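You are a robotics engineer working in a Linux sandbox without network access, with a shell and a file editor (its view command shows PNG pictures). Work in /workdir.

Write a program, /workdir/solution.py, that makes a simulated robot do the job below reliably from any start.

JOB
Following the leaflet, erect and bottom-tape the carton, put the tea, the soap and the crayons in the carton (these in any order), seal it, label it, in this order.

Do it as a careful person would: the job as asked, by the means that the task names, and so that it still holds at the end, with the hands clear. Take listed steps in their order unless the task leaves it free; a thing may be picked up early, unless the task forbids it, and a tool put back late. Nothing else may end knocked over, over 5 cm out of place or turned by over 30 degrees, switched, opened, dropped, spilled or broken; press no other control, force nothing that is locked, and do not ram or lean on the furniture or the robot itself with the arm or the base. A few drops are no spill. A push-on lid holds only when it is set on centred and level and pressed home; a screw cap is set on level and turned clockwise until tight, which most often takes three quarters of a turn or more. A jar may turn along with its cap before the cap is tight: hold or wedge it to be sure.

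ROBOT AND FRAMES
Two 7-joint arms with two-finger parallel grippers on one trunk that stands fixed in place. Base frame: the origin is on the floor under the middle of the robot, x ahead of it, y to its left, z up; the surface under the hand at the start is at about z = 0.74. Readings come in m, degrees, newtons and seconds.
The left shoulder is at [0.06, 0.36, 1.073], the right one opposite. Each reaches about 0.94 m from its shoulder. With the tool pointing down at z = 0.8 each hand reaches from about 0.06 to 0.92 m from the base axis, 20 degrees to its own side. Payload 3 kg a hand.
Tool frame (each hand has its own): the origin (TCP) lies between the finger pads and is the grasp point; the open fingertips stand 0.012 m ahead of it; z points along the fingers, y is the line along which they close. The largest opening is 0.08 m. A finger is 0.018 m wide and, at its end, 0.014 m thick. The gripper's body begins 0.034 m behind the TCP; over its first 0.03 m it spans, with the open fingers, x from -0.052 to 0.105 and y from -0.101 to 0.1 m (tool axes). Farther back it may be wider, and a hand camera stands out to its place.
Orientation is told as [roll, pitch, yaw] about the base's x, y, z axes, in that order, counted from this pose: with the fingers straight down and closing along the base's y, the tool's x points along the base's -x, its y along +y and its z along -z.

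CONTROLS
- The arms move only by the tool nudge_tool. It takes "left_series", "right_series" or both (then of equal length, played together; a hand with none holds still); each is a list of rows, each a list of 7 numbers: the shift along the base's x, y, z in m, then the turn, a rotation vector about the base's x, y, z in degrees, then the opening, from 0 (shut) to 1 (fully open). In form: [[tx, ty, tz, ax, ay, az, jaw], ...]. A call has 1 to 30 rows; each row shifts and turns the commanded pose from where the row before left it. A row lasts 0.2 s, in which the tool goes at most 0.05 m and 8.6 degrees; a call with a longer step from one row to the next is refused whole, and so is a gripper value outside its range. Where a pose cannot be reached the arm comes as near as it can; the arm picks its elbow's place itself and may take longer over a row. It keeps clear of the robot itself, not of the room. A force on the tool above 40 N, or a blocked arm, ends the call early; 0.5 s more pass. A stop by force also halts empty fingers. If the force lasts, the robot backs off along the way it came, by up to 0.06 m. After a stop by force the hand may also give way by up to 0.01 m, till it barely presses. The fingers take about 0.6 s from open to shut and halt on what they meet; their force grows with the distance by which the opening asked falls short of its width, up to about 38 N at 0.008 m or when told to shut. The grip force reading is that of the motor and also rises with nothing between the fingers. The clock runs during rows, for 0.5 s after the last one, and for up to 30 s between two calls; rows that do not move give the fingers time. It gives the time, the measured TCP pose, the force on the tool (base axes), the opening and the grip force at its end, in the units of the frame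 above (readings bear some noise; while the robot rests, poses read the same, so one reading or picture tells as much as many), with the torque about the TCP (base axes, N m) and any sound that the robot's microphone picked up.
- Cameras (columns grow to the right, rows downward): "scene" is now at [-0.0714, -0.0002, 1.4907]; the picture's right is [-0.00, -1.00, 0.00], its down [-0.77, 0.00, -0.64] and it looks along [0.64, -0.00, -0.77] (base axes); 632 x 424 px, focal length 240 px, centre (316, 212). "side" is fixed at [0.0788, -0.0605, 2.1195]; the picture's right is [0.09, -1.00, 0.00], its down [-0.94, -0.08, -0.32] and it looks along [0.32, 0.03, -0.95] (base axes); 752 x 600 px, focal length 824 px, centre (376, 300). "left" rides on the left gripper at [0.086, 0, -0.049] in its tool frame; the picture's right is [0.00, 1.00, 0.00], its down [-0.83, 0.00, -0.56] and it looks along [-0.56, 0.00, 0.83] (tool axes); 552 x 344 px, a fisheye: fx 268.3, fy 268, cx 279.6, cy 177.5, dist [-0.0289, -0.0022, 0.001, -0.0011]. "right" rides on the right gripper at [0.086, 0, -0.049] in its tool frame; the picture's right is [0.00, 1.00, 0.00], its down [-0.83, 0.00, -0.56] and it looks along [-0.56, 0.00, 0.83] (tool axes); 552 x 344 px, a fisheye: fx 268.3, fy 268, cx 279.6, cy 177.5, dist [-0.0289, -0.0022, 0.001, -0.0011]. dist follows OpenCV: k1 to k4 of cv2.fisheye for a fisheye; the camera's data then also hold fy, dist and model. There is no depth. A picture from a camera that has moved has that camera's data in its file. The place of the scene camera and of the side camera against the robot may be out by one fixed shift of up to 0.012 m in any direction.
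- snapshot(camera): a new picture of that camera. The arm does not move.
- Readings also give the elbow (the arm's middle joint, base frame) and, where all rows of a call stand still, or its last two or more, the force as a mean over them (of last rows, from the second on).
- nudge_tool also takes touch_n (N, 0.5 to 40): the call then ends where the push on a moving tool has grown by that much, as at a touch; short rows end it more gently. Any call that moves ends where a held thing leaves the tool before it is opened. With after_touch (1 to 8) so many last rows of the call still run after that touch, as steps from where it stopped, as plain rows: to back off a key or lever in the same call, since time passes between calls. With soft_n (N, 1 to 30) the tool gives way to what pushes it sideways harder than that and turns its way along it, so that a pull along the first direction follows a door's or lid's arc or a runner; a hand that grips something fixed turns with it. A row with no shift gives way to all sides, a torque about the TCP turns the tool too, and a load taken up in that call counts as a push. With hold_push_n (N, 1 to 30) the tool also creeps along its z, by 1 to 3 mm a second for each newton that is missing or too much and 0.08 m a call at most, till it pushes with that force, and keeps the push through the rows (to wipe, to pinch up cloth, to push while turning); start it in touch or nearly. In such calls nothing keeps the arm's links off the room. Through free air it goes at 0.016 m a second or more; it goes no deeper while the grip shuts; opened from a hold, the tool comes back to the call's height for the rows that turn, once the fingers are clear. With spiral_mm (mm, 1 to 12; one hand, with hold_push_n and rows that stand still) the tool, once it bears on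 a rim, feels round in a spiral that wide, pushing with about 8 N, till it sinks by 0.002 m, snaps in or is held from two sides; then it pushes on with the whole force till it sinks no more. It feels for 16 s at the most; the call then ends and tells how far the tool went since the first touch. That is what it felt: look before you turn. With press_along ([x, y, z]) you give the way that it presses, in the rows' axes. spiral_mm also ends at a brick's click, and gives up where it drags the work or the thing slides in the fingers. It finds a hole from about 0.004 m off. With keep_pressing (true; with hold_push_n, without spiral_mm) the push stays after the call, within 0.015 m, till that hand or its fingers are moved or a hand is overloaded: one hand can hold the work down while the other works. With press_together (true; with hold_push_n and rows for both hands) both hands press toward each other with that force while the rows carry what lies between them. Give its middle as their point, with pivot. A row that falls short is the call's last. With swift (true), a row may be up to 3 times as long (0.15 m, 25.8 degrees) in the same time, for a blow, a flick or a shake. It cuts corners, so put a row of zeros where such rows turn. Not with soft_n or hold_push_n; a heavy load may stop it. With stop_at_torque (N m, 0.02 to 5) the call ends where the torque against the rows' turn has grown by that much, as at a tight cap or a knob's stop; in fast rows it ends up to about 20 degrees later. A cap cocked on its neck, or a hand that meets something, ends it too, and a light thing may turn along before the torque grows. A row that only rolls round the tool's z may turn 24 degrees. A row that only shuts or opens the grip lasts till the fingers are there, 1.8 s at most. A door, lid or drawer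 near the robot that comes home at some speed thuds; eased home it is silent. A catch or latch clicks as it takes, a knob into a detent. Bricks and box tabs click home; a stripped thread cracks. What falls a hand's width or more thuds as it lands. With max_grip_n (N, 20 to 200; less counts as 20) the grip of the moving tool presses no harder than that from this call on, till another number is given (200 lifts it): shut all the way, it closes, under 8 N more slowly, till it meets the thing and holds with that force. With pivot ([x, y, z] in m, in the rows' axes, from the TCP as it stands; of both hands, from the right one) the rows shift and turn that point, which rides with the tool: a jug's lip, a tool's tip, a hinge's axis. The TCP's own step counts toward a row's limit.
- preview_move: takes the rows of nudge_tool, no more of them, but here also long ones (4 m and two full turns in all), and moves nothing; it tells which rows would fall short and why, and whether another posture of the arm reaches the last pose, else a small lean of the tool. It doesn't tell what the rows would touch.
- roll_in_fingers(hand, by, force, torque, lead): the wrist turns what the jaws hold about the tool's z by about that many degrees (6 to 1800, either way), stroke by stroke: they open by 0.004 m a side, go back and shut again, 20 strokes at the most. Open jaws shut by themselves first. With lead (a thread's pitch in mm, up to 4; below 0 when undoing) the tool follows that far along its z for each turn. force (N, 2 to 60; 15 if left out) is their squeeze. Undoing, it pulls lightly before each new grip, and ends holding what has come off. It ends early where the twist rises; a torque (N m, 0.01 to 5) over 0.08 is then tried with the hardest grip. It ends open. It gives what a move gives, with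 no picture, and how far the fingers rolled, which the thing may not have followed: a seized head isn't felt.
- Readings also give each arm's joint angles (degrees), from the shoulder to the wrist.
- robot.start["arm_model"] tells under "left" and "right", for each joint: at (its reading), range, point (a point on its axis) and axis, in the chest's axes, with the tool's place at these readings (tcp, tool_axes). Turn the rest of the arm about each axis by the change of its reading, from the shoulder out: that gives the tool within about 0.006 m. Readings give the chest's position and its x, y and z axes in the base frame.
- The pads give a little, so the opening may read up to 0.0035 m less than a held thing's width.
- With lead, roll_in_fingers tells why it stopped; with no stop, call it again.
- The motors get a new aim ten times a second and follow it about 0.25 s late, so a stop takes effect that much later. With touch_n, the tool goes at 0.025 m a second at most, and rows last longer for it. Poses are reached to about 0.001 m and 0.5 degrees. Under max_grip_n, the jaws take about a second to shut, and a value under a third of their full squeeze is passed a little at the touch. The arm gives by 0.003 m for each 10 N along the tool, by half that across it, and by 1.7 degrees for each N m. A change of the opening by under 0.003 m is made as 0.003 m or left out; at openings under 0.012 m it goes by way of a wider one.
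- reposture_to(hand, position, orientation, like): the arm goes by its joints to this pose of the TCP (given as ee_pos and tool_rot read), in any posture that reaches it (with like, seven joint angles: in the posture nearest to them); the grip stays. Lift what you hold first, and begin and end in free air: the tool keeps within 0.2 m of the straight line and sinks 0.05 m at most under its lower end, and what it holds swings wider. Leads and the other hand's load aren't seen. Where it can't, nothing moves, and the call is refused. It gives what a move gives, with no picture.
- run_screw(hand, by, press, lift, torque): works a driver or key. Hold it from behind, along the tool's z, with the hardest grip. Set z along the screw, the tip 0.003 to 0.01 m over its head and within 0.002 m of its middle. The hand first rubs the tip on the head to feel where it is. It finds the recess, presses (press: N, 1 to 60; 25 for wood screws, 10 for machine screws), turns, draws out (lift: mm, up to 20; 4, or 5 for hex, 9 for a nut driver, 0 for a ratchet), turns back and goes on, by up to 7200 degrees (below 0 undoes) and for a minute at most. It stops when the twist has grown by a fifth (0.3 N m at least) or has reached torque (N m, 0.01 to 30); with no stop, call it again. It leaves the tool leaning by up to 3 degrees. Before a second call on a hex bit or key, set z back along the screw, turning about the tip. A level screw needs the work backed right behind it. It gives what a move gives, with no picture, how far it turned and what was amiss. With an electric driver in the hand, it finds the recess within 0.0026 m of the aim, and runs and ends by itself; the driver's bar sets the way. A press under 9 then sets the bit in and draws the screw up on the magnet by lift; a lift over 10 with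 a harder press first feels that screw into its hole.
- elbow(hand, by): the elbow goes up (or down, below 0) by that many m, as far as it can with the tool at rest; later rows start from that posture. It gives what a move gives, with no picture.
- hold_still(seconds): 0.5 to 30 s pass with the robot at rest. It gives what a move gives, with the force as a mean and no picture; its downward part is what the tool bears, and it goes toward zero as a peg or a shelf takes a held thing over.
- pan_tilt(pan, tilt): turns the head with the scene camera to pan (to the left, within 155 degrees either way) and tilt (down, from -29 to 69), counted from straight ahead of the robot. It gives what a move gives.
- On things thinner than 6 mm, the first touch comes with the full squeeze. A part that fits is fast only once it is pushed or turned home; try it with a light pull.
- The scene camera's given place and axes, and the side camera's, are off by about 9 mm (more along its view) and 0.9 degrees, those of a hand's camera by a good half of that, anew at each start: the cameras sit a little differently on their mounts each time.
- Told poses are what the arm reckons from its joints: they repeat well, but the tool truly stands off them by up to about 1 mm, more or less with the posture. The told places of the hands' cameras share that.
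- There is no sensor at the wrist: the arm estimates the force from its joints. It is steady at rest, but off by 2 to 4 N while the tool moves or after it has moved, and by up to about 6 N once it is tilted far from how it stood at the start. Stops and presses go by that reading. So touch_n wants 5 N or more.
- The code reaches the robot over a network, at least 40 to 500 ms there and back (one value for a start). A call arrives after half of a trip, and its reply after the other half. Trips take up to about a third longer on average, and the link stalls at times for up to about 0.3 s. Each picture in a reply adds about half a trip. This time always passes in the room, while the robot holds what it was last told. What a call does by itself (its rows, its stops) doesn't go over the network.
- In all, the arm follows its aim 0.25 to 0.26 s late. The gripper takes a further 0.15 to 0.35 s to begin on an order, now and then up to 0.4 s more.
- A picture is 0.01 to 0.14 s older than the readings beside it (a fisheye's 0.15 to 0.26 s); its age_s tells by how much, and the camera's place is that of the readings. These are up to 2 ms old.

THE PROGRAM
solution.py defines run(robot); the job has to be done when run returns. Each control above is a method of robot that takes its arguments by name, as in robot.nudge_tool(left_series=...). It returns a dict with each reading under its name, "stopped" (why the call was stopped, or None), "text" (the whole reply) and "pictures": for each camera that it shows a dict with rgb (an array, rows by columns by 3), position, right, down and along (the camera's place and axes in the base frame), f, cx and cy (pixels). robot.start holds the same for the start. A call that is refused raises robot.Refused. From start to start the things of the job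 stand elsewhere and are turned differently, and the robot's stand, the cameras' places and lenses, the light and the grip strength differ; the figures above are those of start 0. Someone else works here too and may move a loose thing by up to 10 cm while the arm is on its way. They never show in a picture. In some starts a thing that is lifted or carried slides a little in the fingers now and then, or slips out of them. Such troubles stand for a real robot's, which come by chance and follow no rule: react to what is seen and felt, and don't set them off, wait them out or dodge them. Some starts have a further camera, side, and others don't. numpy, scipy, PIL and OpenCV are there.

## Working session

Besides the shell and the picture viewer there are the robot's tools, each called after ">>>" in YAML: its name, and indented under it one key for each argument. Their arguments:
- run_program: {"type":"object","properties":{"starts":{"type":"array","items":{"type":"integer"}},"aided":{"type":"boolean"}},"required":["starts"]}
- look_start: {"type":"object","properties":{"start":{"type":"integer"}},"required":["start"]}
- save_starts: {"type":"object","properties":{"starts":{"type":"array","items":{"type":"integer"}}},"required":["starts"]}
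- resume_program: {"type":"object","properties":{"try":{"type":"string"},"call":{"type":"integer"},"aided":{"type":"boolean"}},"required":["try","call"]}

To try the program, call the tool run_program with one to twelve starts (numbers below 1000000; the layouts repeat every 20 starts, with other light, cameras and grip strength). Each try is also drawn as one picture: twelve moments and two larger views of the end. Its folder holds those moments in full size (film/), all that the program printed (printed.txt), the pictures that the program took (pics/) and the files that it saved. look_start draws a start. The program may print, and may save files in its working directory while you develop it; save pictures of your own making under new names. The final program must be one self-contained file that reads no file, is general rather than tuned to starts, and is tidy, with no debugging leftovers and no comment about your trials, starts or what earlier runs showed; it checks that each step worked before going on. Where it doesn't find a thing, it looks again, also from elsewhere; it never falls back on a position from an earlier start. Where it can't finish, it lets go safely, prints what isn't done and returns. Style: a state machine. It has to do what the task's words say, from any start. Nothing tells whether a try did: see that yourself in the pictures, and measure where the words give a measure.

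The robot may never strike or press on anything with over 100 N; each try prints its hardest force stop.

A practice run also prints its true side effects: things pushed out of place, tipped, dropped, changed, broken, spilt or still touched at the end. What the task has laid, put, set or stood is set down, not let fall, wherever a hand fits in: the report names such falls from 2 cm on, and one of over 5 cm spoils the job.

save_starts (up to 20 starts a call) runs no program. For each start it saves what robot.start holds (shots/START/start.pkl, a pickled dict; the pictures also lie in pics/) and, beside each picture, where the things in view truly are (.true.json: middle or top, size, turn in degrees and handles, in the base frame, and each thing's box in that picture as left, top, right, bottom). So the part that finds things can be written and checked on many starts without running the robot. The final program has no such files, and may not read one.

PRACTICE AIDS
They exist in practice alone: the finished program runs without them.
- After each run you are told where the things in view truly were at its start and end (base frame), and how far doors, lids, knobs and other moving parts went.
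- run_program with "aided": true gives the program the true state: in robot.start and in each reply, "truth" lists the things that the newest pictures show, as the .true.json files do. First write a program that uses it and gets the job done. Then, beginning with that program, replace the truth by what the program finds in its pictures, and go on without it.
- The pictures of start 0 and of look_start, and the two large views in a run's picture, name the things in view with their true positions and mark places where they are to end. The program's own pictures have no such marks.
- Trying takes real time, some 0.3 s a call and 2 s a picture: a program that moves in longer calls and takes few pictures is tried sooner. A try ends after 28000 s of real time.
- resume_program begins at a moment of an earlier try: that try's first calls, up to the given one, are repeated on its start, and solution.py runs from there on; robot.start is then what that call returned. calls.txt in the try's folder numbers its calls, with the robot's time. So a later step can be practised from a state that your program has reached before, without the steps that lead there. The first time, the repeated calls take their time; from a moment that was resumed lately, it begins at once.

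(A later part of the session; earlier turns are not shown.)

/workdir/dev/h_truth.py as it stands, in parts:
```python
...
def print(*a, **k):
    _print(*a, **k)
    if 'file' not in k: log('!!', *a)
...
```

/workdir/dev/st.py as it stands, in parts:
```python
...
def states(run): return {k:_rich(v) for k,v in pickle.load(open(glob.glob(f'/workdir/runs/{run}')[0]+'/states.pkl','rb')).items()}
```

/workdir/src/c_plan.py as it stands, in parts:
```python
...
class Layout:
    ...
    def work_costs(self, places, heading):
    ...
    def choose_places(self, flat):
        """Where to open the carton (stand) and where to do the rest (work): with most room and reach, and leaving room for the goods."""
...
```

```bash
cd /workdir; Q=1 bash L 073_start66 186 262 | cut -c1-170
```

```text
/workdir/runs/073_start66
186 snapshots+4 hold_ t408 L F0,-2,1 w43.9 q-11,2,0,162,0,15,-192 R F0,0,0 w79.9 q66,-22,1,136,-3,54,12 
   share gun_in_place red 0.926
188 lift_gun+8 t411 L F-1,0,0 w43.9 q-11,17,0,157,0,5,-191 
189 lift_gun+9 t413 L F-1,-1,0 w22.3 q-11,17,0,157,0,5,-191 
190 lift_gun+12 t416 L F-3,-3,-5 w22.0 q-102,46,63,143,-9,44,-208 
191 take_gun+4 t421 L F-2,0,-4 w22.0 q-51,70,77,64,21,124,-152 
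192 take_gun+5 elbow t423 L F-2,0,-3 w22.0 q-31,48,28,60,51,139,-171 R F0,1,0 w79.9 q66,-22,1,136,-3,54,12 left hand out of reach, approached as far as the arm can: row 1
193 take_gun+5 repos t425 L F-1,-1,-6 w22.0 q-16,45,0,58,65,147,-177 R F0,1,-1 w79.9 q66,-22,1,136,-3,54,12 
194 take_gun+6 repos t428 L F-2,0,-4 w22.0 q-17,0,-1,124,40,138,-157 R F1,2,0 w79.9 q66,-22,1,136,-3,54,12 
== tape @194
195 snapshots+4 hold_ t429 L F-2,0,-4 w22.0 q-17,0,-1,124,40,138,-157 R F1,2,0 w79.9 q66,-22,1,136,-3,54,12 
   see carton  341 210 -45 88 88 88 53 48  err 0.6 0.4 0.2 -0.2 -0.5 -0.6 0.4 -4.3 (0.92, 0.7, 26171, True)
197 snapshots+3 repos t432 L F-2,0,-3 w22.0 q-17,0,-1,124,40,138,-157 R F0,1,-2 w79.9 q71,-22,-1,133,-40,20,47 
198 snapshots+3 t433 R F0,1,-2 w79.9 q71,-22,-1,133,-40,20,47 
199 snapshots+4 hold_ t434 L F-2,0,-3 w22.0 q-17,0,-1,124,40,138,-157 R F0,1,-2 w79.9 q71,-22,-1,133,-40,20,47 
   see slip  -3.0 -2.5 2.5  ERR -4.1 -2.7 1.6 (0.59, 0.65, 4425, True)
201 tape+15 repos t438 L F-2,0,-4 w22.0 q-17,0,-1,124,40,138,-157 R F0,0,0 w79.9 q59,3,-3,122,33,35,-63 
202 tape+15 t440 R F0,0,0 w72.0 q57,10,0,124,43,26,-73 
203 tape+16 t441 R F-1,2,10 w71.5 q51,16,7,124,48,20,-80 
204 tape+16 t443 R F-1,2,12 w71.1 q51,17,7,124,49,19,-81 
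205 tape+16 t444 R F-2,2,18 w71.1 q51,17,7,124,50,19,-81 
206 tape+16 t445 R F-1,0,22 w71.1 q51,17,7,124,50,19,-81 
207 roll+1 t448 L F-3,1,-3 w22.0 q-19,-7,-5,155,22,116,-174 
208 roll+1 t452 L F-8,6,-5 w26.3 q-17,-15,-6,153,26,125,-179 heard: rip, rip 
209 roll+1 t455 L F-4,2,-5 w22.0 q-20,-17,-3,152,26,128,-173 
210 tape+23 t456 L F-3,2,-5 w22.0 q-20,-16,-3,152,27,127,-173 
211 tape+23 t457 L F-4,2,5 w22.3 q-20,-16,-3,153,27,126,-175 heard: rip 
212 tape+23 t458 L F-4,1,4 w22.7 q-20,-16,-4,153,26,126,-175 
213 tape+23 t459 L F-4,2,4 w22.7 q-20,-16,-3,153,26,126,-175 
214 tape+23 t460 L F-3,2,4 w22.9 q-20,-15,-3,153,26,126,-175 
215 tape+23 t461 L F-3,2,5 w23.2 q-20,-15,-3,153,26,126,-175 heard: rip 
216 roll+1 t463 L F-3,1,-1 w23.2 q-17,-12,-3,152,30,122,-183 heard: rip 
217 tape+27 t467 R F0,0,0 w23.9 q28,-11,43,150,-3,20,31 
218 roll+1 t474 L F-1,-1,20 w23.9 q-6,6,10,127,56,116,-120 heard: rip, rip, rip, rip 
219 roll+1 t476 L F-3,3,8 w22.1 q-2,17,12,115,59,112,-101 heard: rip 
220 tape+30 t478 R F1,0,0 w23.9 q26,17,45,121,-38,33,54 
221 tape+31 t480 R F1,0,0 w23.9 q31,22,39,121,-47,29,61 
222 tape+31 t481 R F1,-2,8 w23.9 q31,22,39,121,-47,29,61 
223 tape+31 t482 R F1,-3,14 w23.9 q31,22,39,121,-48,29,61 
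224 tape+31 t483 R F1,-2,18 w23.9 q31,22,39,121,-48,29,61 
225 roll+1 t490 L F0,-1,-3 w26.5 q4,34,11,101,60,108,-60 
226 roll+1 t492 L F-2,-1,-4 w26.5 q4,35,11,101,59,107,-63 
227 roll+1 t494 L F-2,-2,-4 w26.6 q1,29,12,108,58,108,-75 heard: snap 
228 roll+1 t497 L F-2,0,-4 w26.5 q-8,5,14,119,62,118,-121 
229 tape+39 t499 R F1,2,-1 w23.9 q27,16,44,121,-38,33,54 
== return_gun @229
230 return_gun+2 t500 L F-3,0,-3 w26.5 q-8,6,15,119,61,118,-122 
231 return_gun+4 repos t501 L F-3,0,-5 w24.5 q-21,0,2,124,40,138,-157 R F0,1,-2 w23.9 q27,16,44,121,-38,33,54 
232 return_gun+5 reposture_to REFUSED it found no way there; nothing moved
233 return_gun+5 t504 L F-3,2,-4 w23.6 q-15,46,0,58,66,148,-176 
234 return_gun+5 elbow t505 L F-2,2,-4 w23.6 q-15,46,0,57,66,148,-177 R F0,1,-1 w23.9 q27,16,44,121,-38,33,54 left hand out of reach, approached as far as the arm can: ro
235 set_gun_down+3 t509 L F0,-1,-2 w23.4 q-3,3,-6,160,3,16,-194 
236 set_gun_down+5 t512 L F1,0,2 w23.6 q-11,16,1,158,4,3,-195 
237 set_gun_down+6 t514 L F0,0,2 w44.5 q-12,16,2,158,4,3,-195 
238 set_gun_down+7 t515 L F0,-2,1 w44.5 q-9,16,0,159,3,4,-194 
== check_gun @238
239 snapshots+3 t517 L F0,-2,1 w44.5 q-11,-32,0,150,0,62,-192 
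240 snapshots+3 repos t523 L F-1,1,2 w44.5 q-14,-15,1,133,0,79,-9 R F1,1,1 w23.9 q27,16,44,121,-38,33,53 
241 snapshots+3 t524 L F1,-1,2 w79.9 q-14,-6,1,142,-1,62,-8 
242 snapshots+4 hold_ t525 L F2,-1,2 w79.9 q-14,-6,1,142,-1,61,-8 R F1,1,1 w23.9 q27,16,44,121,-38,33,53 
   see gun  456 447 -11  err -1.3 3.5 0.2 (0.82, 0.63, 7129, True)
== inspect @243
244 snapshots+3 t528 L F1,-2,0 w79.9 q-13,-15,1,133,0,79,-9 R F2,1,-1 w23.9 q22,7,50,118,-22,41,41 
245 snapshots+3 repos t530 L F1,-2,0 w79.9 q0,-35,-1,143,6,81,-83 R F2,1,0 w23.9 q22,7,50,118,-22,41,41 
246 snapshots+3 repos t533 L F0,-2,0 w79.9 q0,-35,-1,143,6,81,-83 R F1,1,-1 w23.9 q65,-22,2,136,-3,54,12 
247 snapshots+3 t534 L F1,-2,0 w79.9 q0,-35,-1,143,6,81,-83 R F1,1,-1 w79.7 q65,-22,2,136,-3,54,12 
248 snapshots+4 hold_ t536 L F1,-2,0 w79.9 q0,-35,-1,143,6,81,-83 R F1,1,-1 w79.7 q65,-22,2,136,-3,54,12 
   see carton  339 209 -45 87 90 90 90 90  err 1.3 1.2 -0.0 0.0 0.0 0.0 -0.3 -0.3 (0.94, 0.48, 46354, True) (0.89, 0.52, 46679, True)
== check_tape @250
251 snapshots+3 repos t543 L F1,-2,1 w79.9 q0,-35,-1,143,6,81,-83 R F0,1,0 w79.7 q27,-21,22,152,55,12,117 
252 snapshots+3 t544 R F0,0,1 w79.7 q36,-12,16,150,75,4,97 
253 snapshots+4 hold_ t545 L F1,-1,0 w79.9 q0,-35,-1,143,6,81,-83 R F0,1,0 w79.7 q36,-12,16,150,75,4,98 
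   share <genexpr> tape 0.127
   share <genexpr> tape 0.116
== take_gun @254
255 snapshots+3 repos t548 L F0,-1,2 w79.9 q-13,-16,0,134,-2,78,-17 R F0,2,0 w79.7 q36,-12,16,150,75,4,98 
256 snapshots+3 t550 L F1,-2,3 w79.9 q-13,-7,0,143,-2,61,-16 
257 snapshots+4 hold_ t551 L F2,-2,2 w79.9 q-13,-7,0,143,-2,61,-16 R F0,2,-1 w79.7 q36,-12,16,150,75,4,98 
   see gun  456 446 -11  err -1.3 3.0 0.2 (0.82, 0.67, 8532, True)
259 lift_gun+4 t553 L F2,0,1 w79.9 q-13,-16,0,134,-2,78,-17 
260 lift_gun+4 repos t558 L F1,-1,3 w79.9 q-11,-32,-1,150,0,62,-172 R F0,2,-1 w79.7 q36,-12,16,150,75,4,98 
261 lift_gun+4 t560 L F0,-1,2 w43.9 q-8,2,-3,162,1,15,-173 
262 lift_gun+5 t562 L F0,0,2 w43.9 q-10,2,-2,162,0,15,-204 
```

```bash
cd /workdir; Q=1 bash L 073_start66 300 345 | cut -c1-210 | grep -v snapshots; grep -h '^33[0-9]\|^32[5-9]' runs/073_start66/log.txt | grep 'out of reach' | cut -c1-400 | head -3
```

```text
/workdir/runs/073_start66
300 tape+31 t639 R F1,-2,10 w23.6 q30,22,40,122,-48,29,61 
301 tape+31 t640 R F1,-1,16 w23.6 q31,22,39,122,-48,28,61 
302 tape+31 t641 R F1,-1,18 w23.6 q31,22,39,122,-48,28,61 
303 roll+1 t648 L F1,-1,-4 w29.0 q4,33,11,102,62,107,-60 heard: rip 
304 roll+1 t650 L F-1,-2,-3 w29.2 q4,35,11,102,61,106,-63 
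305 roll+1 t652 L F0,-2,-4 w29.2 q1,29,11,109,60,107,-76 
306 roll+1 t653 L F2,-5,-3 w29.2 q1,27,12,110,60,107,-80 heard: snap 
307 roll+1 t657 L F-2,0,-4 w23.9 q-7,4,14,120,63,119,-121 
308 tape+39 t658 R F1,1,-2 w23.6 q26,16,45,122,-38,32,53 
== return_gun @308
309 return_gun+2 t659 L F-2,0,-4 w23.9 q-7,6,14,120,63,118,-123 
310 return_gun+4 repos t661 L F-2,-2,-5 w22.0 q-20,-1,1,125,40,138,-157 R F1,0,-1 w23.6 q26,16,45,122,-38,32,53 
311 return_gun+5 reposture_to REFUSED it found no way there; nothing moved
312 return_gun+5 t663 L F-2,0,-4 w22.0 q-14,45,-2,58,67,148,-177 
313 return_gun+5 elbow t664 L F-3,0,-4 w22.0 q-14,45,-2,58,67,148,-177 R F0,1,0 w23.6 q26,16,45,122,-38,32,53 left hand out of reach, approached as far as the arm can: row 1 
314 set_gun_down+3 t666 L F0,-1,-4 w22.0 q-23,12,10,106,21,102,-209 left hand out of reach, approached as far as the arm can: row 7 (row 7: the arm would meet the other arm; short by 0.008 m
!! return_gun: the left hand cannot reach its pose
== recover @314
315 withdraw+6 t668 R F0,1,1 w39.6 q26,16,45,122,-38,32,53 
316 withdraw+7 t669 R F0,1,1 w39.6 q26,16,45,122,-38,32,53 right hand out of reach, approached as far as the arm can: row 1 (row 1: the arm would meet the other arm; short by 0.015 m and 0.0
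317 withdraw+8 t670 R F0,1,1 w39.6 q26,16,45,122,-38,32,53 right hand out of reach, approached as far as the arm can: row 1 (row 1: the arm would meet the other arm; short by 0.03 m and 0.0 
318 withdraw+8 repos t672 L F0,0,-4 w22.0 q-23,12,10,106,21,102,-209 R F1,1,-1 w39.6 q3,-20,-1,123,11,91,0 
319 withdraw+8 t674 R F1,1,-1 w79.6 q3,-20,-1,123,11,91,0 
== return_gun @319
320 return_gun+2 t675 L F-2,-1,-4 w22.0 q-23,8,10,97,23,114,-204 
321 set_gun_down+3 t679 L F2,-2,-1 w22.0 q-4,3,-6,160,1,15,-203 
322 set_gun_down+5 t682 L F1,-1,-1 w22.0 q-14,17,1,158,-3,4,-199 
323 set_gun_down+6 t683 L F2,0,1 w43.9 q-13,17,1,157,-3,5,-199 
324 set_gun_down+7 t684 L F0,0,0 w43.9 q-14,16,1,159,-4,3,-200 
== check_gun @324
   see gun  460 450 -11  err -1.5 3.5 0.2 (0.83, 0.7, 8797, True)
== inspect @329
   see carton  340 215 -41 87 90 90 90 90  err 1.0 1.3 0.0 -0.3 0.0 0.0 -0.3 -0.3 (0.93, 0.48, 46023, True) (0.93, 0.48, 46023, True)
== check_tape @336
   share <genexpr> tape 0.371
   share <genexpr> tape 0.138
== turn_over @340
341 turn_over+7 t715 R F2,1,-1 w79.6 q26,-17,22,149,54,11,118 
342 turn_over+7 repos t718 L F-1,1,1 w79.9 q-7,-7,-1,132,32,101,-147 R F0,2,-1 w79.6 q26,-17,22,149,55,11,117 
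343 turn_over+7 repos t722 L F-2,1,1 w79.9 q-7,-7,-1,132,32,101,-147 R F0,1,0 w79.6 q60,-10,2,140,-107,11,116 
344 turn_over+7 t726 L F-1,-1,-2 w79.9 q-6,17,0,137,35,75,-162 R F0,1,-1 w79.6 q163,-73,-106,145,-153,68,103 
345 turn_over+8 t728 L F4,8,-1 w79.9 q-5,15,0,140,36,73,-162 R F-7,-9,-1 w79.6 q163,-79,-106,142,-154,69,97 
```

```bash
cd /workdir; Q=1 bash L 073_start66 346 376 | cut -c1-210 | grep -v snapshots; grep -h 'turn_over.*out of reach' runs/073_start66/log.txt | cut -c1-430 | head -3; echo; for d in runs/073*; do echo ${d##*start} $(grep -A1 'turn_over+7 repos' $d/log.txt | head -3 | tail -2| sed 's/.* R F[^ ]* w[^ ]* //') $(grep -m1 'turn_over+10' $d/log.txt | sed 's/.* R F[^ ]* w[^ ]* //' | cut -c1-40) $(grep -B12 -m1 '== turn_over' $d/log.txt | grep 'see carton' | cut -c15-28); done
```

```text
/workdir/runs/073_start66
346 turn_over+10 t731 L F4,10,-1 w79.9 q-3,16,0,128,29,97,-132 R F-8,-8,-2 w79.7 q154,-80,-101,145,-164,56,118 right hand out of reach, approached as far as the arm can: row 9 (row 9: joint 
!! turn_over: the right hand cannot reach its pose
== recover @346
347 withdraw+6 t732 L F4,10,0 w79.9 q-3,16,0,128,29,97,-132 R F-7,-8,-2 w79.7 q154,-80,-101,145,-164,56,118 
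348 withdraw+7 t733 L F-2,1,-1 w79.9 q-4,18,0,127,28,98,-132 R F1,2,-1 w79.6 q152,-82,-100,147,-163,57,116 
349 withdraw+8 t735 L F-1,1,1 w79.9 q-5,3,0,123,29,114,-124 R F0,1,-2 w79.6 q148,-79,-79,148,-139,58,106 
350 withdraw+8 repos t738 L F0,-1,0 w79.9 q-16,-2,-13,103,5,102,-33 R F0,2,-2 w79.6 q148,-79,-79,148,-139,58,106 
351 withdraw+8 repos t743 L F0,0,0 w79.9 q-16,-2,-13,103,5,102,-33 R F1,-1,0 w79.6 q2,-20,0,123,11,91,0 
352 withdraw+8 t744 L F0,-1,0 w79.9 q-16,-2,-13,103,5,102,-33 R F0,-1,0 w79.6 q2,-20,0,123,11,91,0 
== inspect @352
   see carton  344 213 -35 87 90 90 90 90  ERR 1.3 1.7 -0.1 -5.7 nan 90 89 88 (0.94, 0.37, 56225, True) (0.96, 0.47, 60660, True)
== check_tape @358
== turn_over @358
359 turn_over+7 repos t759 L F-3,-1,0 w79.9 q-10,-10,0,135,34,99,-145 R F0,-1,0 w79.6 q67,-18,0,143,-5,44,13 
360 turn_over+7 repos t765 L F-3,-1,0 w79.9 q-10,-10,0,135,34,99,-145 R F0,2,-1 w79.6 q12,-12,47,131,-142,-2,-207 
361 turn_over+7 t767 L F-1,-2,0 w79.9 q-8,15,0,140,38,73,-161 R F1,1,0 w79.6 q21,22,42,139,-155,35,-208 
362 turn_over+8 t769 L F4,8,-2 w79.9 q-7,13,1,142,40,71,-161 R F-6,-10,0 w79.6 q27,23,36,135,-155,33,-208 
363 turn_over+10 t771 L F4,10,-1 w79.9 q-6,13,0,135,33,88,-140 R F-7,-10,-3 w79.7 q-10,37,70,139,-163,36,-208 right hand out of reach, approached as far as the arm can: row 6 (row 6: joint 5
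!! turn_over: the right hand cannot reach its pose
== recover @363
364 withdraw+6 t772 L F5,10,-1 w79.9 q-6,13,0,135,33,88,-140 R F-7,-9,-3 w79.7 q-11,37,70,139,-163,36,-208 
365 withdraw+7 t773 L F-3,-1,-1 w79.9 q-7,14,0,133,32,89,-140 R F0,2,-1 w79.6 q-13,35,72,141,-163,36,-207 
366 withdraw+8 t774 L F-1,0,0 w79.9 q-8,0,0,129,32,106,-131 R F0,1,-3 w79.6 q-58,16,119,135,-147,11,-206 
367 withdraw+8 repos t778 L F0,-2,1 w79.9 q-19,-1,-10,103,5,102,-33 R F0,1,-2 w79.6 q-58,16,119,135,-147,11,-205 
368 withdraw+8 repos t784 L F0,-1,2 w79.9 q-19,-1,-10,103,5,102,-33 R F1,1,-2 w79.6 q1,-20,0,123,11,91,0 
369 withdraw+8 t784 L F-1,-1,2 w79.9 q-19,-1,-10,103,5,102,-33 R F1,1,-2 w79.6 q1,-20,0,123,11,91,0 
== inspect @369
   see carton  334 219 -32 87 90 90 90 90  ERR 1.0 1.1 0.1 -5.9 nan 90 88 90 (0.95, 0.35, 56341, True) (0.97, 0.47, 61507, True)
== check_tape @375
== turn_over @375
376 turn_over+7 repos t798 L F-2,-1,0 w79.9 q-14,-13,0,138,35,98,-144 R F-1,1,0 w79.6 q67,-18,0,143,-5,44,14 
346 turn_over+10 nudge t731 L F4,10,-1 w79.9 q-3,16,0,128,29,97,-132 R F-8,-8,-2 w79.7 q154,-80,-101,145,-164,56,118 right hand out of reach, approached as far as the arm can: row 9 (row 9: joint 5, 7 at its end (1 is at the shoulder); short by 0.004 m and 4.0 degree 
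363 turn_over+10 nudge t771 L F4,10,-1 w79.9 q-6,13,0,135,33,88,-140 R F-7,-10,-3 w79.7 q-10,37,70,139,-163,36,-208 right hand out of reach, approached as far as the arm can: row 6 (row 6: joint 5, 7 at its end (1 is at the shoulder); short by 0.003 m and 2.0 degree 
380 turn_over+10 nudge t810 L F6,10,0 w79.9 q-10,10,2,139,34,84,-143 R F-6,-10,-3 w79.7 q-5,33,66,138,-163,33,-208 right hand out of reach, approached as far as the arm can: row 5 (row 5: joint 5, 7 at its end (1 is at the shoulder); short by 0.005 m and 3.0 degree 

60 q10,-13,0,141,64,64,-120 q10,16,0,140,81,54,-151 q2,21,0,137,88,90,-65 476 -44 3.0 8
61 q9,-31,0,158,64,63,-117 q13,6,0,156,88,53,-158 q5,12,-4,153,88,91,-69 391 -62 0.9 8
62 q51,1,1,127,90,22,-107 q50,26,0,122,126,31,-149 q31,26,11,128,135,67,-69 451 239 -9 87
63 q37,-8,2,138,86,31,-110 q36,19,1,134,119,37,-152 q23,20,5,138,126,75,-71 486 121 -12 8
65 q28,-2,9,131,82,35,-110 q27,24,9,127,111,35,-148 q12,25,17,130,119,71,-66 510 141 -8.4
66 q60,-10,2,140,-107,11,116 q163,-73,-106,145,-153,68,103 q154,-80,-101,145,-164,56,118 right hand 340 215 -41 8
68 q47,1,3,127,88,25,-108 q47,26,0,122,122,32,-148 q28,27,12,127,132,67,-68 463 226 -8.4
71 q57,3,-3,125,89,23,-107 q54,27,-3,120,125,32,-147 q34,27,9,126,136,67,-69 449 250 -8.2
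72 q17,0,4,128,69,56,-115 q20,25,2,125,86,49,-143 q10,29,5,123,97,83,-60 532 58 2.6 88
75 q24,-30,0,159,77,41,-110 q25,7,-3,154,113,46,-159 q15,11,-4,155,112,86,-71 441 -19 -14 8
77 q10,-40,0,164,62,66,-116 q15,2,-1,162,89,54,-161 q7,9,-6,159,86,92,-75 340 -61 3.8 8
79 q67,4,-5,124,97,14,-107 q66,28,-8,119,137,28,-149 q45,26,6,127,146,66,-72 404 287 -10 8
```

```bash
cd /workdir; ls dev; cat dev/st.py dev/p3.py dev/F
```

```text
F
base0.py
base1.py
cam.py
dry.py
e1.py
e10.py
e11.py
e12.py
e13.py
e14.py
e15.py
e16.py
e17.py
e18.py
e19.py
e2.py
e20.py
e21.py
e22.py
e23.py
e24.py
e25.py
e26.py
e27.py
e28.py
e29.py
e3.py
e30.py
e31.py
e4.py
e5.py
e6.py
e7.py
e8.py
e9.py
ed.py
fake.py
g1.py
g2.py
g3.py
g4.py
h_log.py
h_truth.py
k1.py
k2.py
k3.py
kin.py
lay.py
mont.py
mounts.pkl
p1.py
p2.py
p3.py
p4.py
p5.py
pv.py
rec.py
st.py
truth.py
v1.py
v10.py
v11.py
v2.py
v3.py
v4.py
v5.py
v6.py
v7.py
v8.py
v9.py
vd.py
x1.py
x2.py
x20.py
x21.py
x3.py
x4.py
x5.py
x6.py
x7.py
x8.py
"""load src + saved job states"""
import glob, pickle, os, sys
sys.path.insert(0,'/workdir/dev')
exec(''.join(open(f).read() for f in sorted(glob.glob('/workdir/src/*.py'))))
_h=open('/workdir/dev/h_log.py').read(); exec(_h[_h.index('def _plain'):_h.index('_STATES = {}')])
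_h=open('/workdir/dev/h_truth.py').read(); exec(_h[:_h.index('_LEAF =')])
rich, true, true_carton = _rich, _true, _true_carton
def states(run): return {k:_rich(v) for k,v in pickle.load(open(glob.glob(f'/workdir/runs/{run}')[0]+'/states.pkl','rb')).items()}
import sys,time; from st import *; from truth import things, start; import cam
_h=open('h_truth.py').read(); exec([l for l in _h.splitlines() if l.startswith('_LEAF')][0]); import st
def layout(i):
    T=things(i); p=cam.load(f'../shots/{i}/pics/000_scene'); S=lambda n,d=0:Spot(*T[n]['centre'][:2],T[n]['yaw']+d)
    G={0:(0.57,0.45,14),3:(0.55,0.52,14),8:(0.57,0.6,14),11:(0.62,0.66,12),12:(0.63,0.47,8),14:(0.62,0.51,-17),16:(0.62,0.48,16)}
    gun=S('red tape gun') if 'red tape gun' in T else Spot(*G[i])
    c=T['carton inside']; flat=Spot(*c['top'][:2],c['yaw']).moved(0.071,0.044)
    tab=Table.__new__(Table); tab.corners=st._table_from_scene(p)
    return Layout(tab,S('leaflet',90) if 'leaflet' in T else Spot(*_LEAF[tuple(T['return waybill']['centre'][:2])]),S('return waybill',90),gun,{n:Block(S(n,90),GOODS[n]) for n in GOODS}),flat,p
if __name__=="__main__":
  st.LW=float(os.environ.get("LW",1))
  ims=[]
  for i in [int(a) for a in sys.argv[1:]] or range(20):
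    L,flat,p=layout(i); t=time.time(); L.choose_places(flat); t=time.time()-t
    res=0.004; im=cam.ortho(p,[0,0,0.74],[0,-1,0],[1,0,0],(-0.75,0.55),(0.2,1.05),res,0).copy(); px=lambda q:(int((0.75-q[1])/res),int((1.05-q[0])/res))
    poly=lambda P,c:cv2.polylines(im,[np.array([px(q) for q in P])],True,c,1); rect=lambda s,l,w,c:poly([s(a*l/2,n*w/2) for a,n in((1,1),(1,-1),(-1,-1),(-1,1))],c)
    poly(L.table.corners,(0,255,0)); rect(L.work,0.207,0.147,(0,0,255)); rect(L.stand,0.243,0.344,(0,160,255)); rect(L.leaflet.spot,0.193,0.42,(255,0,0)); mv=L.in_the_way(); gr=[]; rooms=[]
    for n in mv:
        s=L.free_place(n)
        if isinstance(s,tuple): rooms.append(round(s[1]*1000)); s=s[0]
        L.goods[n].spot=s; rect(s,*GOODS[n][:2],(255,0,255))
    still=L.in_the_way()
    for n in list(GOODS): gr.append(round(1000*L.best_grip(n,[PACKING[n]])[2])); del L.goods[n]
    print(i,L.work,'stand',L.stand.origin[:2].round(2),[n[0] for n in mv],rooms,still,gr,L.labelling_place(L.work),f'{t:.1f}s')
    cv2.putText(im,str(i),(3,205),0,0.6,(255,255,0),2); ims.append(im)
  cam.show(ims,5)
#!/bin/bash
cd /workdir/dev; (python3 fake.py "$@" 0 1 2 3 4 5 6 7 8 9 > /tmp/f1 2>&1 &  python3 fake.py "$@" 10 11 12 13 14 15 16 17 18 19 > /tmp/f2 2>&1; wait); cat /tmp/f1 /tmp/f2 | sed 's/ stand.*//; s/snapshots/pf/g; s/REFUSED/REF/g' | paste - - | cut -c1-420
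```

```bash
cd /workdir/dev; cat fake.py; cat > p6.py <<'E'
from st import *
import sys
np.set_printoptions(linewidth=220,suppress=True,precision=0)
S=states(sys.argv[1]); k=sorted(S)[1]; j=S[k][0]; L=j['layout']; flat=j['flat']
print('leaflet',L.leaflet.spot,'label',L.label,'gun',L.gun,'flat',flat,{n:g.spot for n,g in L.goods.items()}); print((L.table.corners*100).ravel())
places=L.places()
for h in range(-45,6,10):
    c,_=L.work_costs(places,h); print(h,[(tuple((places[m][c[m].argmin()][:2]*100).round().astype(int).tolist()),round(float(c[m].min()),1)) for y in (-0.06,0.04,0.14,0.24) for m in [(places[:,1]>=y-1e-6)&(places[:,1]<y+0.1)]])
L.choose_places(flat); print(L.work,L.stand)
E
export OMP_NUM_THREADS=1; python3 p6.py 073_start66; python3 p6.py 073_start79; python3 p3.py 6 19 >/dev/null
```

```text
"""kinematic dry run of the job with ideal perception"""
import sys; from p3 import *; import kin as K
st.LW=float(os.environ.get('LW',1))
class Fake:
    class Refused(Exception): pass
    def __init__(s,i):
        s.start=start(i); s.k={h:K.Kin(s.start,h) for h in HANDS}; s.q={h:s.k[h].q0.copy() for h in HANDS}
        s.c={h:s.k[h].fk(s.q[h])[:2] for h in HANDS}; s.w={h:0.08 for h in HANDS}; s.n=s.rows=s.pics=0; s.out=[]; s.start=s.reply()
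    def reply(s):
        r=dict(s.start); r['text']='time'
        for h in HANDS:
            p,R=s.c[h]; r[h+'_ee_pos']=list(p); r[h+'_tool_rot']=list(Rotation.from_matrix(R@DOWN).as_euler('xyz',degrees=True)); r[h+'_joint angles']=list(s.q[h])
            r[h+'_wrist_force']=[0,0,30]; r[h+'_grasp_force']=25; r[h+'_width']=max(s.w[h],({'take_gun':0.022,'tape':0.022} if h=='left' else {'make_room':0.05,'pack':0.05}).get(getattr(getattr(s,'job',0),'state',0),0.003))
        return r
    def snapshot(s,camera): s.pics+=1; return s.start
    def hold_still(s,seconds): return s.reply()
    def reposture_to(s,hand,position,orientation,like): 
        c=vec(*position),Rotation.from_euler('xyz',orientation,degrees=True).as_matrix()@DOWN; k=s.k[hand]
        q,e=k.ik(np.clip(like,k.lim[:,0],k.lim[:,1]),*c,n=80); o='left' if hand=='right' else 'right'; So=s.k[o].spheres(s.q[o],s.w[o])
        Q=np.linspace(s.q[hand],q,9); g=min(K.gap(k.spheres(a,s.w[hand]),So) for a in Q); P=np.array([k.fk(a)[0] for a in Q]); sink=min(P[0,2],P[-1,2])-P[:,2].min()
        wide=np.linalg.norm(P-np.linspace(P[0],P[-1],9),axis=1).max()
        g=K.gap(k.spheres(q,s.w[hand]),So)
        if e>0.002 or g<0.006: s.note(f' REFUSED{hand[0]}(e{e*1000:.0f} g{g*1000:.0f} s{sink*1000:.0f})'); raise s.Refused
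        if 'gun' in s.job.state and s.w['left']==0 and hand=='left' and wide>0.06: s.note(f' wide{wide*1000:.0f}')
        s.q[hand]=q; s.c[hand]=c; s.rows+=12; return s.reply()
    def elbow(s,hand,by):
        k=s.k[hand]
        for _ in range(80):
            p,R,P,A=k.fk(s.q[hand]); n=np.linalg.svd(np.c_[np.cross(A,p-P),A].T)[2][-1]
            C=[k.ik(s.q[hand]+d*n,*s.c[hand])[0] for d in(5,-5)]; Z=[k.fk(c)[2][3,2] for c in C]
            if max(Z)<P[3,2]+3e-4: break
            s.q[hand]=C[np.argmax(Z)]
        return s.reply()
    def note(s,m):
        f=sys._getframe(); J=s.job
        while f.f_code.co_qualname.startswith(('Fake','Arms')) or f.f_code.co_name=='roll': f=f.f_back
        if m: s.out.append(f'{J.state}/{f.f_code.co_name if f.f_code.co_name!=J.state else ""}+{f.f_lineno-f.f_code.co_firstlineno}{m}')
    def nudge_tool(s,**kw):
        s.n+=1; rows={h:kw[h+'_series'] for h in HANDS if h+'_series' in kw}; g=o=1; jump=0; lims=set(); err={h:0 for h in HANDS}; J=s.job
        for i in range(len(next(iter(rows.values())))):
            s.rows+=1
            for h in rows:
                r=np.array(rows[h][i]); assert np.linalg.norm(r[:3])<=0.05 and np.linalg.norm(r[3:6])<=8.6 and 0<=r[6]<=1
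                s.c[h]=s.c[h][0]+r[:3],turn(r[3:6])@s.c[h][1]; s.w[h]=0.08*r[6]
                q=s.q[h].copy()
                s.q[h],e=s.k[h].ik(q,*s.c[h]); err[h]=max(err[h],e); jump=max(jump,abs(q-s.q[h]).max()); lims|={f'{h[0]}{j+1}' for j in range(7) if abs(s.q[h][j]-s.k[h].lim[j]).min()<0.5}
            S=[s.k[h].spheres(s.q[h],s.w[h]) for h in HANDS]; gun=J.state in('tape','return_gun','take_gun')
            if gun and s.w['left']==0: p,R=s.c['left']; S[0]=np.vstack([S[0]]+[[*(p+R@b[:3]),b[3]] for b in np.array([(-0.105,0,0,0.02),(-0.06,0,0,0.02),(0.05,-0.04,0,0.035),(0.095,-0.04,0,0.035),(0.072,0,0,0.035),(0.16,0.03,0,0.027)])])
            g=min(g,K.gap(*S))
            if J.layout:
                B=J.layout.fixed_blocks()[:2 if 'label' in J.state else 3]+([] if gun else gun_blocks(J.layout.gun))+([] if J.state in('pack','make_room') else list(J.layout.goods.values()))
                G=[b.gap(np.vstack(S)) for b in B]
                if min(G)<o: o,which=min(G),f"{np.argmin(G)}s{B[np.argmin(G)].gap(np.vstack(S)[:,None]).argmin()}"
        m=''.join([f' gap{g*1000:.0f}' if g<0.003 else '',f' ob{which}:{o*1000:.0f}' if o<0.004 else '']+[f' {h[0]}err{e*1000:.0f}{np.round(s.q[h]).astype(int) if "-q" in sys.argv else ""}' for h,e in err.items() if e>0.003])
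        s.note(m+''.join(' '+l for l in sorted(lims))+(f' jump{jump:.0f}' if jump>50 else '')+(''.join(str(np.round(s.q[h]).astype(int)) for h in rows)+'\n' if '-'+J.state in sys.argv else ''))
        return s.reply()
Shape.fit=lambda s,p,t=None:Fit(getattr(s,'size',0)==GOODS.get(s.name),s.guess,vec(*s.rest),s)
Eyes.develop=lambda s,v:None
_c=Eyes.carton; Eyes.carton=lambda s,*g:_c(s,g[0])
Eyes.share=lambda s,c,p:{'card':0,'paper':f.job.visits['stick_label']}.get(c,c in IN if c in GOODS else 1)
_pack=Job.pack
def pack(s):
    n=next(iter(s.layout.goods)); r=_pack(s)
    if r=='inspect': IN.add(n)
    return r
Job.pack=pack
_drag=Job.drag
def drag(s,n):
    _drag(s,n); g=s.layout.goods[n]; sh=s.layout.best_drag(n)[1]; g.spot=Spot(*(g.spot.origin+sh)[:2],g.spot.heading); f.out.append(f'DRAG{n}/{sh.round(2)}')
Job.drag=drag
st.print=lambda m:m.startswith('The c') or f.out.append('!!'+m+'/')
for i in [int(a) for a in sys.argv[1:] if a[0]!='-']:
    L,flat,_=layout(i); L.__class__=Layout; Eyes.survey=lambda s:([s.snapshots(p) for p in s.OVERVIEWS],(L,flat))[1]; IN=set()
    f=Fake(i); f.job=Job(f); f.job.run(); seen=Counter(); out=[]
    only=os.environ.get('ONLY','')
    for o in f.out:
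        k=o.split('/')[0]; seen[k]+=1
        if (seen[k]<=int(os.environ.get('MAX',2)) or '\n' in o) and (not only or k in only): out.append(o)
    print(i,L.work,'stand',L.stand.origin[:2].round(2),f.n,f.rows,f.pics,'\n   ','; '.join(out))
leaflet (0.791, 0.087) heading -2.6 label (0.505, -0.138) heading -3.8 gun (0.456, 0.444) heading -1.0 flat (0.409, 0.151) heading -111.2 {'tea': (0.306, -0.112) heading 10.9, 'soap': (0.299, -0.224) heading 89.2, 'crayons': (0.379, -0.339) heading 101.8}
[ 22. -45.  92. -45.  92.  71.  22.  71.]
-45 [((41, 3), 30.5), ((34, 13), 5.1), ((34, 21), 2.8), ((34, 25), 3.6)]
-35 [((42, 3), 18.8), ((41, 6), 17.7), ((34, 23), 13.6), ((34, 33), 12.7)]
-25 [((42, 3), 6.2), ((42, 7), 4.1), ((43, 14), 6.8), ((44, 24), 17.3)]
-15 [((44, 2), 5.4), ((44, 13), 4.4), ((44, 16), 3.4), ((43, 24), 5.2)]
-5 [((43, 1), 7.0), ((44, 4), 10.0), ((46, 23), 7.2), ((40, 30), 4.5)]
5 [((37, -3), 4.9), ((42, 4), 15.4), ((56, 23), 17.3), ((54, 29), 10.0)]
(0.340, 0.210) heading -45.0 (0.370, 0.180) heading 0.0
leaflet (0.803, 0.168) heading 11.1 label (0.495, -0.145) heading -17.8 gun (0.472, 0.598) heading -4.2 flat (0.432, 0.247) heading -109.7 {'tea': (0.355, 0.013) heading 147.8, 'soap': (0.573, -0.003) heading 66.8, 'crayons': (0.342, -0.204) heading 107.6}
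[ 27. -34.  96. -34.  96.  80.  27.  80.]
-45 [((41, 3), 26.7), ((38, 13), 10.6), ((39, 23), 5.6), ((38, 28), 5.1)]
-35 [((44, 3), 13.7), ((44, 4), 14.0), ((38, 23), 17.7), ((38, 33), 13.7)]
-25 [((44, 3), 4.8), ((43, 5), 4.0), ((42, 14), 8.2), ((40, 24), 18.8)]
-15 [((45, 2), 3.9), ((45, 4), 4.4), ((42, 23), 3.4), ((42, 24), 3.6)]
-5 [((44, -1), 5.9), ((44, 4), 11.7), ((44, 23), 9.1), ((41, 29), 4.1)]
5 [((40, -2), 5.1), ((41, 4), 18.1), ((49, 14), 22.7), ((44, 33), 10.8)]
(0.400, 0.290) heading -10.0 (0.420, 0.230) heading 0.0
```

View /tmp/a.png

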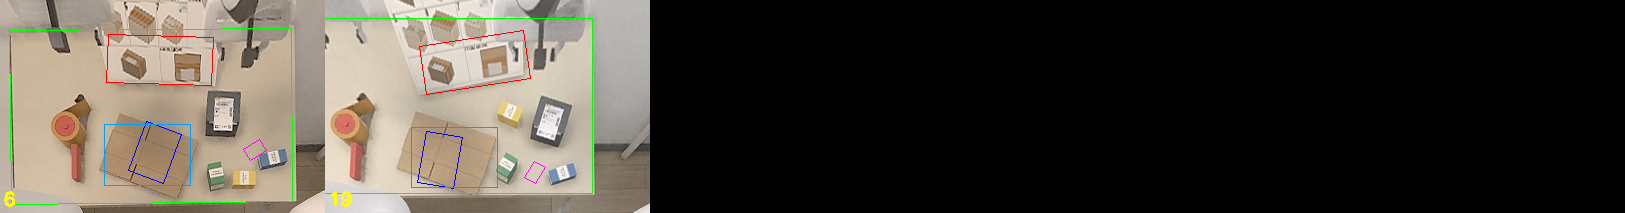

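```bash
cd /workdir; grep -h 'stopped' runs/073_start{79,63,61,77}/log.txt | cut -c1-420; grep -B1 -A1 '^45[5-7] ' runs/073_start79/log.txt | cut -c1-150; grep 'see carton' runs/073_start79/log.txt | sed -n '8,20p' | cut -c1-50
```

```text
232 roll+1 nudge t457 L F13,-1,0 w21.8 q-43,-37,-5,159,47,133,-147 stopped in row 9 (left hand): the force on the tool passed its limit at 47 N (the readings are from after the stop); the commanded pose is now the measured one
!! tape: stopped in row 9 (left hand): the force on the tool passed its limit at 47 N (the readings are from after the stop); the commanded pose is now the measured one
332 roll+1 nudge t637 L F10,2,1 w21.8 q-43,-35,-2,158,46,133,-149 stopped in row 9 (left hand): the force on the tool passed its limit at 48 N (the readings are from after the stop); the commanded pose is now the measured one
!! tape: stopped in row 9 (left hand): the force on the tool passed its limit at 48 N (the readings are from after the stop); the commanded pose is now the measured one
401 roll+1 nudge t758 L F10,2,-1 w21.8 q-43,-37,-5,159,46,134,-147 stopped in row 9 (left hand): the force on the tool passed its limit at 50 N (the readings are from after the stop); the commanded pose is now the measured one
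!! tape: stopped in row 9 (left hand): the force on the tool passed its limit at 50 N (the readings are from after the stop); the commanded pose is now the measured one
422 fold_sides+10 nudge t804 R F2,0,4 w10.1 q37,27,5,123,131,37,22 stopped in row 1 (right hand): the force on the tool passed its limit at 40 N (the readings are from after the stop); the commanded pose is now the measured one
!! fold_sides: stopped in row 1 (right hand): the force on the tool passed its limit at 40 N (the readings are from after the stop); the commanded pose is now the measured one
471 roll+1 nudge t885 L F2,3,2 w22.9 q-7,-9,5,161,74,97,-168 stopped in row 6 (left hand): the force on the tool passed its limit at 41 N (the readings are from after the stop); the commanded pose is now the measured one
!! tape: stopped in row 6 (left hand): the force on the tool passed its limit at 41 N (the readings are from after the stop); the commanded pose is now the measured one
551 roll+1 nudge t1034 L F2,2,-2 w23.5 q1,57,9,70,77,93,-53 stopped in row 2 (left hand): the force on the tool passed its limit at 43 N (the readings are from after the stop); the commanded pose is now the measured one
!! tape: stopped in row 2 (left hand): the force on the tool passed its limit at 43 N (the readings are from after the stop); the commanded pose is now the measured one
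636 stick_label+14 nudge t1391 L F1,-1,-2 w0.0 q15,3,12,154,94,37,-148 stopped in row 15 (left hand): the force on the tool passed its limit at 40 N (the readings are from after the stop); the commanded pose is now the measured one
!! stick_label: stopped in row 15 (left hand): the force on the tool passed its limit at 40 N (the readings are from after the stop); the commanded pose is now the measured one
261 set_gun_down+5 nudge t573 L F-1,0,-2 w21.6 q-23,13,2,156,-4,10,-193 stopped in row 8 (left hand): the force on the tool passed its limit at 52 N (the readings are from after the stop); the commanded pose is now the measured one
454 tape+16 nudge t854 R F0,-1,19 w71.4 q48,42,4,81,33,53,-94 
455 tape+16 nudge t854 R F-1,-2,20 w71.4 q48,42,4,81,33,53,-94 
456 tape+16 nudge t855 R F-2,-1,23 w71.4 q48,42,4,81,33,53,-94 
457 roll+1 nudge t859 L F1,-3,-4 w21.8 q-37,-15,-4,165,37,112,-167 
458 roll+1 nudge t862 L F-8,-2,-6 w24.2 q-38,-24,-3,163,42,120,-167 heard: rip, rip 
   see carton  400 291 -10 88 88 88 55 54  err -0.
   see carton  399 289 -10 88 88 88 52 51  err -1.
   see carton  406 286 -12 88 88 88 55 55  err 0.4
   see carton  404 284 -12 88 88 88 52 52  err -1.
   see carton  406 285 -13 87 88 88 56 55  err 0.4
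   see carton  405 284 -12 87 88 88 52 50  err -0.
   see carton  410 282 -15 88 88 88 54 55  err -0.
   see carton  401 291 -11 89 88 88 54 54  err 0.3
   see carton  399 289 -10 88 88 88 52 48  err -1.
   see carton  406 286 -13 89 88 88 54 54  err 0.7
   see carton  405 284 -12 89 88 88 53 53  err -0.
   see carton  404 287 -10 88 90 90 90 90  err 0.5
   see carton  401 292 -10 92 0.0 2.0 3.0 -1.5  er
```

```bash
cd /workdir; Q=1 bash L 073_start63 405 472 | cut -c1-150 | grep -v 'snapshots\|withdraw\|lift_gun\|take_gun+'; grep 'see carton' runs/073_start63/log.txt | tail -16 | cut -c1-200; python3 dev/v10.py 2>&1 | tail -1; head -12 dev/v10.py
```

```text
/workdir/runs/073_start63
   see carton  488 125 -14 93 55 55 -69 -68  err 0.1 1.9 -0.1 0.0 1.5 1.8 -1.3 -0.8 (0.63, 0.59, 47985, True)
== fold_sides @411
412 fold_sides+4 repos t776 L F3,3,3 w80.0 q-13,7,0,121,56,98,43 R F0,1,-2 w80.0 q43,-17,1,141,5,43,-13 
413 fold_sides+4 repos t778 L F4,4,3 w80.0 q-13,6,0,121,56,98,43 R F-1,2,-1 w80.0 q44,10,2,105,0,64,-28 
414 fold_sides+4 t779 L F3,3,4 w0.0 q-12,32,0,120,57,83,24 R F0,1,0 w80.0 q47,21,0,114,0,44,-29 
415 fold_sides+5 t782 R F-1,0,7 w80.0 q46,29,0,114,0,35,-28 
416 fold_sides+10 t788 L F2,3,9 w0.0 q-1,22,8,132,68,65,28 
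417 fold_sides+10 t789 L F0,6,18 w0.0 q-1,22,8,132,68,65,28 
418 fold_sides+8 t791 R F0,1,-1 w80.0 q44,10,2,105,0,64,-28 
419 fold_sides+8 repos t794 L F0,6,20 w0.0 q-1,22,8,132,68,65,28 R F2,1,2 w80.0 q31,-17,0,150,107,43,47 
420 fold_sides+8 t796 R F3,1,1 w0.0 q28,18,-1,146,125,61,13 
421 fold_sides+10 t803 R F2,-1,5 w0.0 q37,26,5,123,130,37,23 
422 fold_sides+10 t804 R F2,0,4 w10.1 q37,27,5,123,131,37,22 stopped in row 1 (right hand): the force on the tool passed its limit at 40 N (the readin
!! fold_sides: stopped in row 1 (right hand): the force on the tool passed its limit at 40 N (the readings are from after the stop); the commanded pos
== recover @422
== inspect @428
   see carton  486 125 -15 93 88 88 44 36  err -0.1 1.7 -0.5 0.5 -0.4 -0.3 1.8 0.6 (0.94, 0.52, 48030, True)
== take_gun @434
   see gun  532 508 10  err -1.6 1.3 0.2 (0.86, 0.69, 9274, True)
   share gun_in_place red 1.0
== tape @451
   see carton  485 124 -14 93 88 88 44 36  err -0.3 0.4 -0.0 0.5 -0.4 -0.3 1.3 0.1 (0.93, 0.63, 24534, True)
   see slip  -1.1 -1.2 1.9  err -1.9 -1.3 0.3 (0.67, 0.63, 5053, True)
458 tape+15 repos t865 L F4,3,0 w21.8 q-18,-8,3,136,71,113,-141 R F0,0,1 w79.8 q36,22,0,90,31,69,-101 
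459 tape+15 t866 R F1,0,1 w71.8 q34,32,3,97,35,54,-109 
460 tape+16 t868 R F2,4,11 w72.2 q34,37,4,97,36,49,-112 
461 tape+16 t869 R F0,3,18 w73.1 q34,37,5,97,36,48,-113 
462 tape+16 t870 R F-1,2,20 w73.5 q33,37,5,97,36,48,-113 
463 tape+16 t870 R F-2,2,22 w73.7 q33,37,5,97,36,48,-114 
464 tape+16 t871 R F-3,3,23 w73.7 q33,37,5,97,37,48,-114 
465 roll+1 t875 L F3,2,0 w21.8 q-8,1,5,161,72,93,-170 
466 roll+1 t878 L F-5,3,1 w23.9 q-7,-8,5,161,74,96,-169 heard: rip 
467 roll+1 t881 L F-2,3,0 w22.1 q-7,-12,4,162,74,97,-162 
468 tape+23 t881 L F-2,2,-1 w22.1 q-7,-11,4,162,74,97,-163 
469 tape+23 t883 L F2,2,1 w21.8 q-7,-10,4,161,74,97,-166 
470 tape+23 t883 L F2,2,5 w21.8 q-7,-10,4,162,74,97,-166 
471 roll+1 t885 L F2,3,2 w22.9 q-7,-9,5,161,74,97,-168 stopped in row 6 (left hand): the force on the tool passed its limit at 41 N (the readings are 
!! tape: stopped in row 6 (left hand): the force on the tool passed its limit at 41 N (the readings are from after the stop); the commanded pose is no
== recover @471
   see carton  491 124 -16 93 0.5 1.5 -70 -68  err 0.2 1.4 -0.4 0.3 1.3 1.2 -1.7 -0.8 (0.54, 0.53, 44686, True)
   see carton  490 121 -15 93 55 1.5 -70 -67  err 0.1 0.8 -0.2 0.3 1.5 1.2 -2.8 0.2 (0.65, 0.56, 51765, True)
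   see carton  488 125 -14 93 55 55 -69 -68  err 0.1 1.9 -0.1 0.0 1.5 1.8 -1.3 -0.8 (0.63, 0.59, 47985, True)
   see carton  486 125 -15 93 88 88 44 36  err -0.1 1.7 -0.5 0.5 -0.4 -0.3 1.8 0.6 (0.94, 0.52, 48030, True)
   see carton  485 124 -14 93 88 88 44 36  err -0.3 0.4 -0.0 0.5 -0.4 -0.3 1.3 0.1 (0.93, 0.63, 24534, True)
   see carton  499 96 -25 92 88 88 35 44  err 1.0 1.1 0.0 -0.5 -0.2 -0.4 1.3 1.8 (0.95, 0.39, 37767, False) (0.93, 0.52, 45710, True)
   see carton  491 120 -14 93 88 88 35 44  err 0.2 1.7 0.5 0.0 -0.2 -0.4 1.3 1.4 (0.94, 0.52, 47526, True)
   see carton  490 119 -15 93 88 88 34 42  err -0.3 0.7 0.3 0.0 -0.2 -0.4 0.8 -0.1 (0.92, 0.62, 25366, True)
   see carton  492 136 -8.4 92 90 90 90 90  err 0.7 2.2 0.2 -0.6 0.0 0.0 -0.1 -0.3 (0.94, 0.59, 47475, True) (0.88, 0.54, 43684, True)
   see carton FAILED [(0.92, 0.59, 46490, False), (0.92, 0.63, 22462, True), (0.92, 0.57, 45672, False), (0.91, 0.64, 22592, True), (0.92, 0.57, 45856, False), (0.91, 0.62, 22206, True)]
   see carton FAILED [(0.91, 0.59, 46506, False), (0.92, 0.63, 22469, True), (0.92, 0.58, 46216, False), (0.92, 0.63, 22498, True), (0.92, 0.58, 46142, False), (0.91, 0.63, 22366, True)]
   see carton FAILED [(0.92, 0.58, 45984, False), (0.91, 0.63, 22286, True), (0.92, 0.59, 46523, False), (0.91, 0.64, 22669, True), (0.91, 0.59, 46398, False), (0.92, 0.63, 22304, True)]
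   see carton FAILED [(0.92, 0.58, 46049, False), (0.92, 0.63, 22310, True), (0.92, 0.57, 45873, False), (0.91, 0.64, 22548, True), (0.92, 0.58, 45982, False), (0.92, 0.63, 22349, True)]
   see carton FAILED [(0.92, 0.59, 46544, False), (0.92, 0.63, 22327, True), (0.91, 0.58, 45984, False), (0.91, 0.63, 22441, True), (0.91, 0.59, 46223, False), (0.92, 0.64, 22584, True)]
   see carton FAILED [(0.92, 0.59, 46300, False), (0.92, 0.63, 22276, True), (0.91, 0.58, 46009, False), (0.91, 0.62, 22064, True), (0.91, 0.59, 46222, False), (0.91, 0.63, 22437, True)]
   see carton FAILED [(0.92, 0.58, 46096, False), (0.92, 0.63, 22276, True), (0.92, 0.57, 45746, False), (0.92, 0.63, 22369, True), (0.92, 0.58, 46022, False), (0.91, 0.63, 22346, True)]
IndexError: list index out of range
"""v10 run call,call,.. [size] [scale]: crops of the pictures of some calls about the carton"""
from vd import *
import sys
run=sys.argv[1]; calls=[int(c) for c in sys.argv[2].split(',')]; size=int(sys.argv[3]) if len(sys.argv)>3 else 200; s=float(sys.argv[4]) if len(sys.argv)>4 else 2
out=[]; S=states(run)
for r in records(run,'look'):
    for k,p in enumerate(r['pics']):
        if p['call'] in calls:
            c=S[min([q for q in S if q>=p['call']] or [max(S)])][0]['carton']
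            im=draw(pics(r)[k],CartonShape(c).faces(vec(*c.box,c.skew,*c.flaps)),s=s,size=size,col=None).copy(); cv2.putText(im,str(p['call']),(3,18),0,0.6,(255,0,0),2); out.append(im)
n=4; out+=[out[0]*0]*(-len(out)%n if len(out)>n else 0)
cv2.imwrite('/tmp/a.png',np.vstack([np.hstack(out[i:i+n]) for i in range(0,len(out),n)])[...,::-1])
```

```bash
cd /workdir; grep '^==' runs/073_start63/log.txt | awk '{printf "%s%s ", $2,$3}' | cut -c600-1200; echo; grep -B2 'see carton' runs/073_start63/log.txt | grep 'snapshots+4' | awk '$1>420{printf "%s ",$1}'; cd dev; python3 v10.py 073_start63 433,434,453,$(grep -B2 'see carton  492 136' ../runs/073_start63/log.txt | grep 'snapshots+4' | awk '{printf "%d,%d",$1+1,$1+2}') 160 2
```

```text
88 centre@495 inspect@501 take_gun@508 tape@525 recover@551 return_gun@556 check_gun@562 inspect@567 check_tape@574 check_label@574 place_parcel@574 inspect@580 recover@617 inspect@620 recover@656 inspect@659 recover@695 inspect@698 recover@734 inspect@737 recover@773 inspect@776 recover@812 inspect@815 give_up@851 

432 452 493 506 526 572 615 654 693 732 771 810 849 
```

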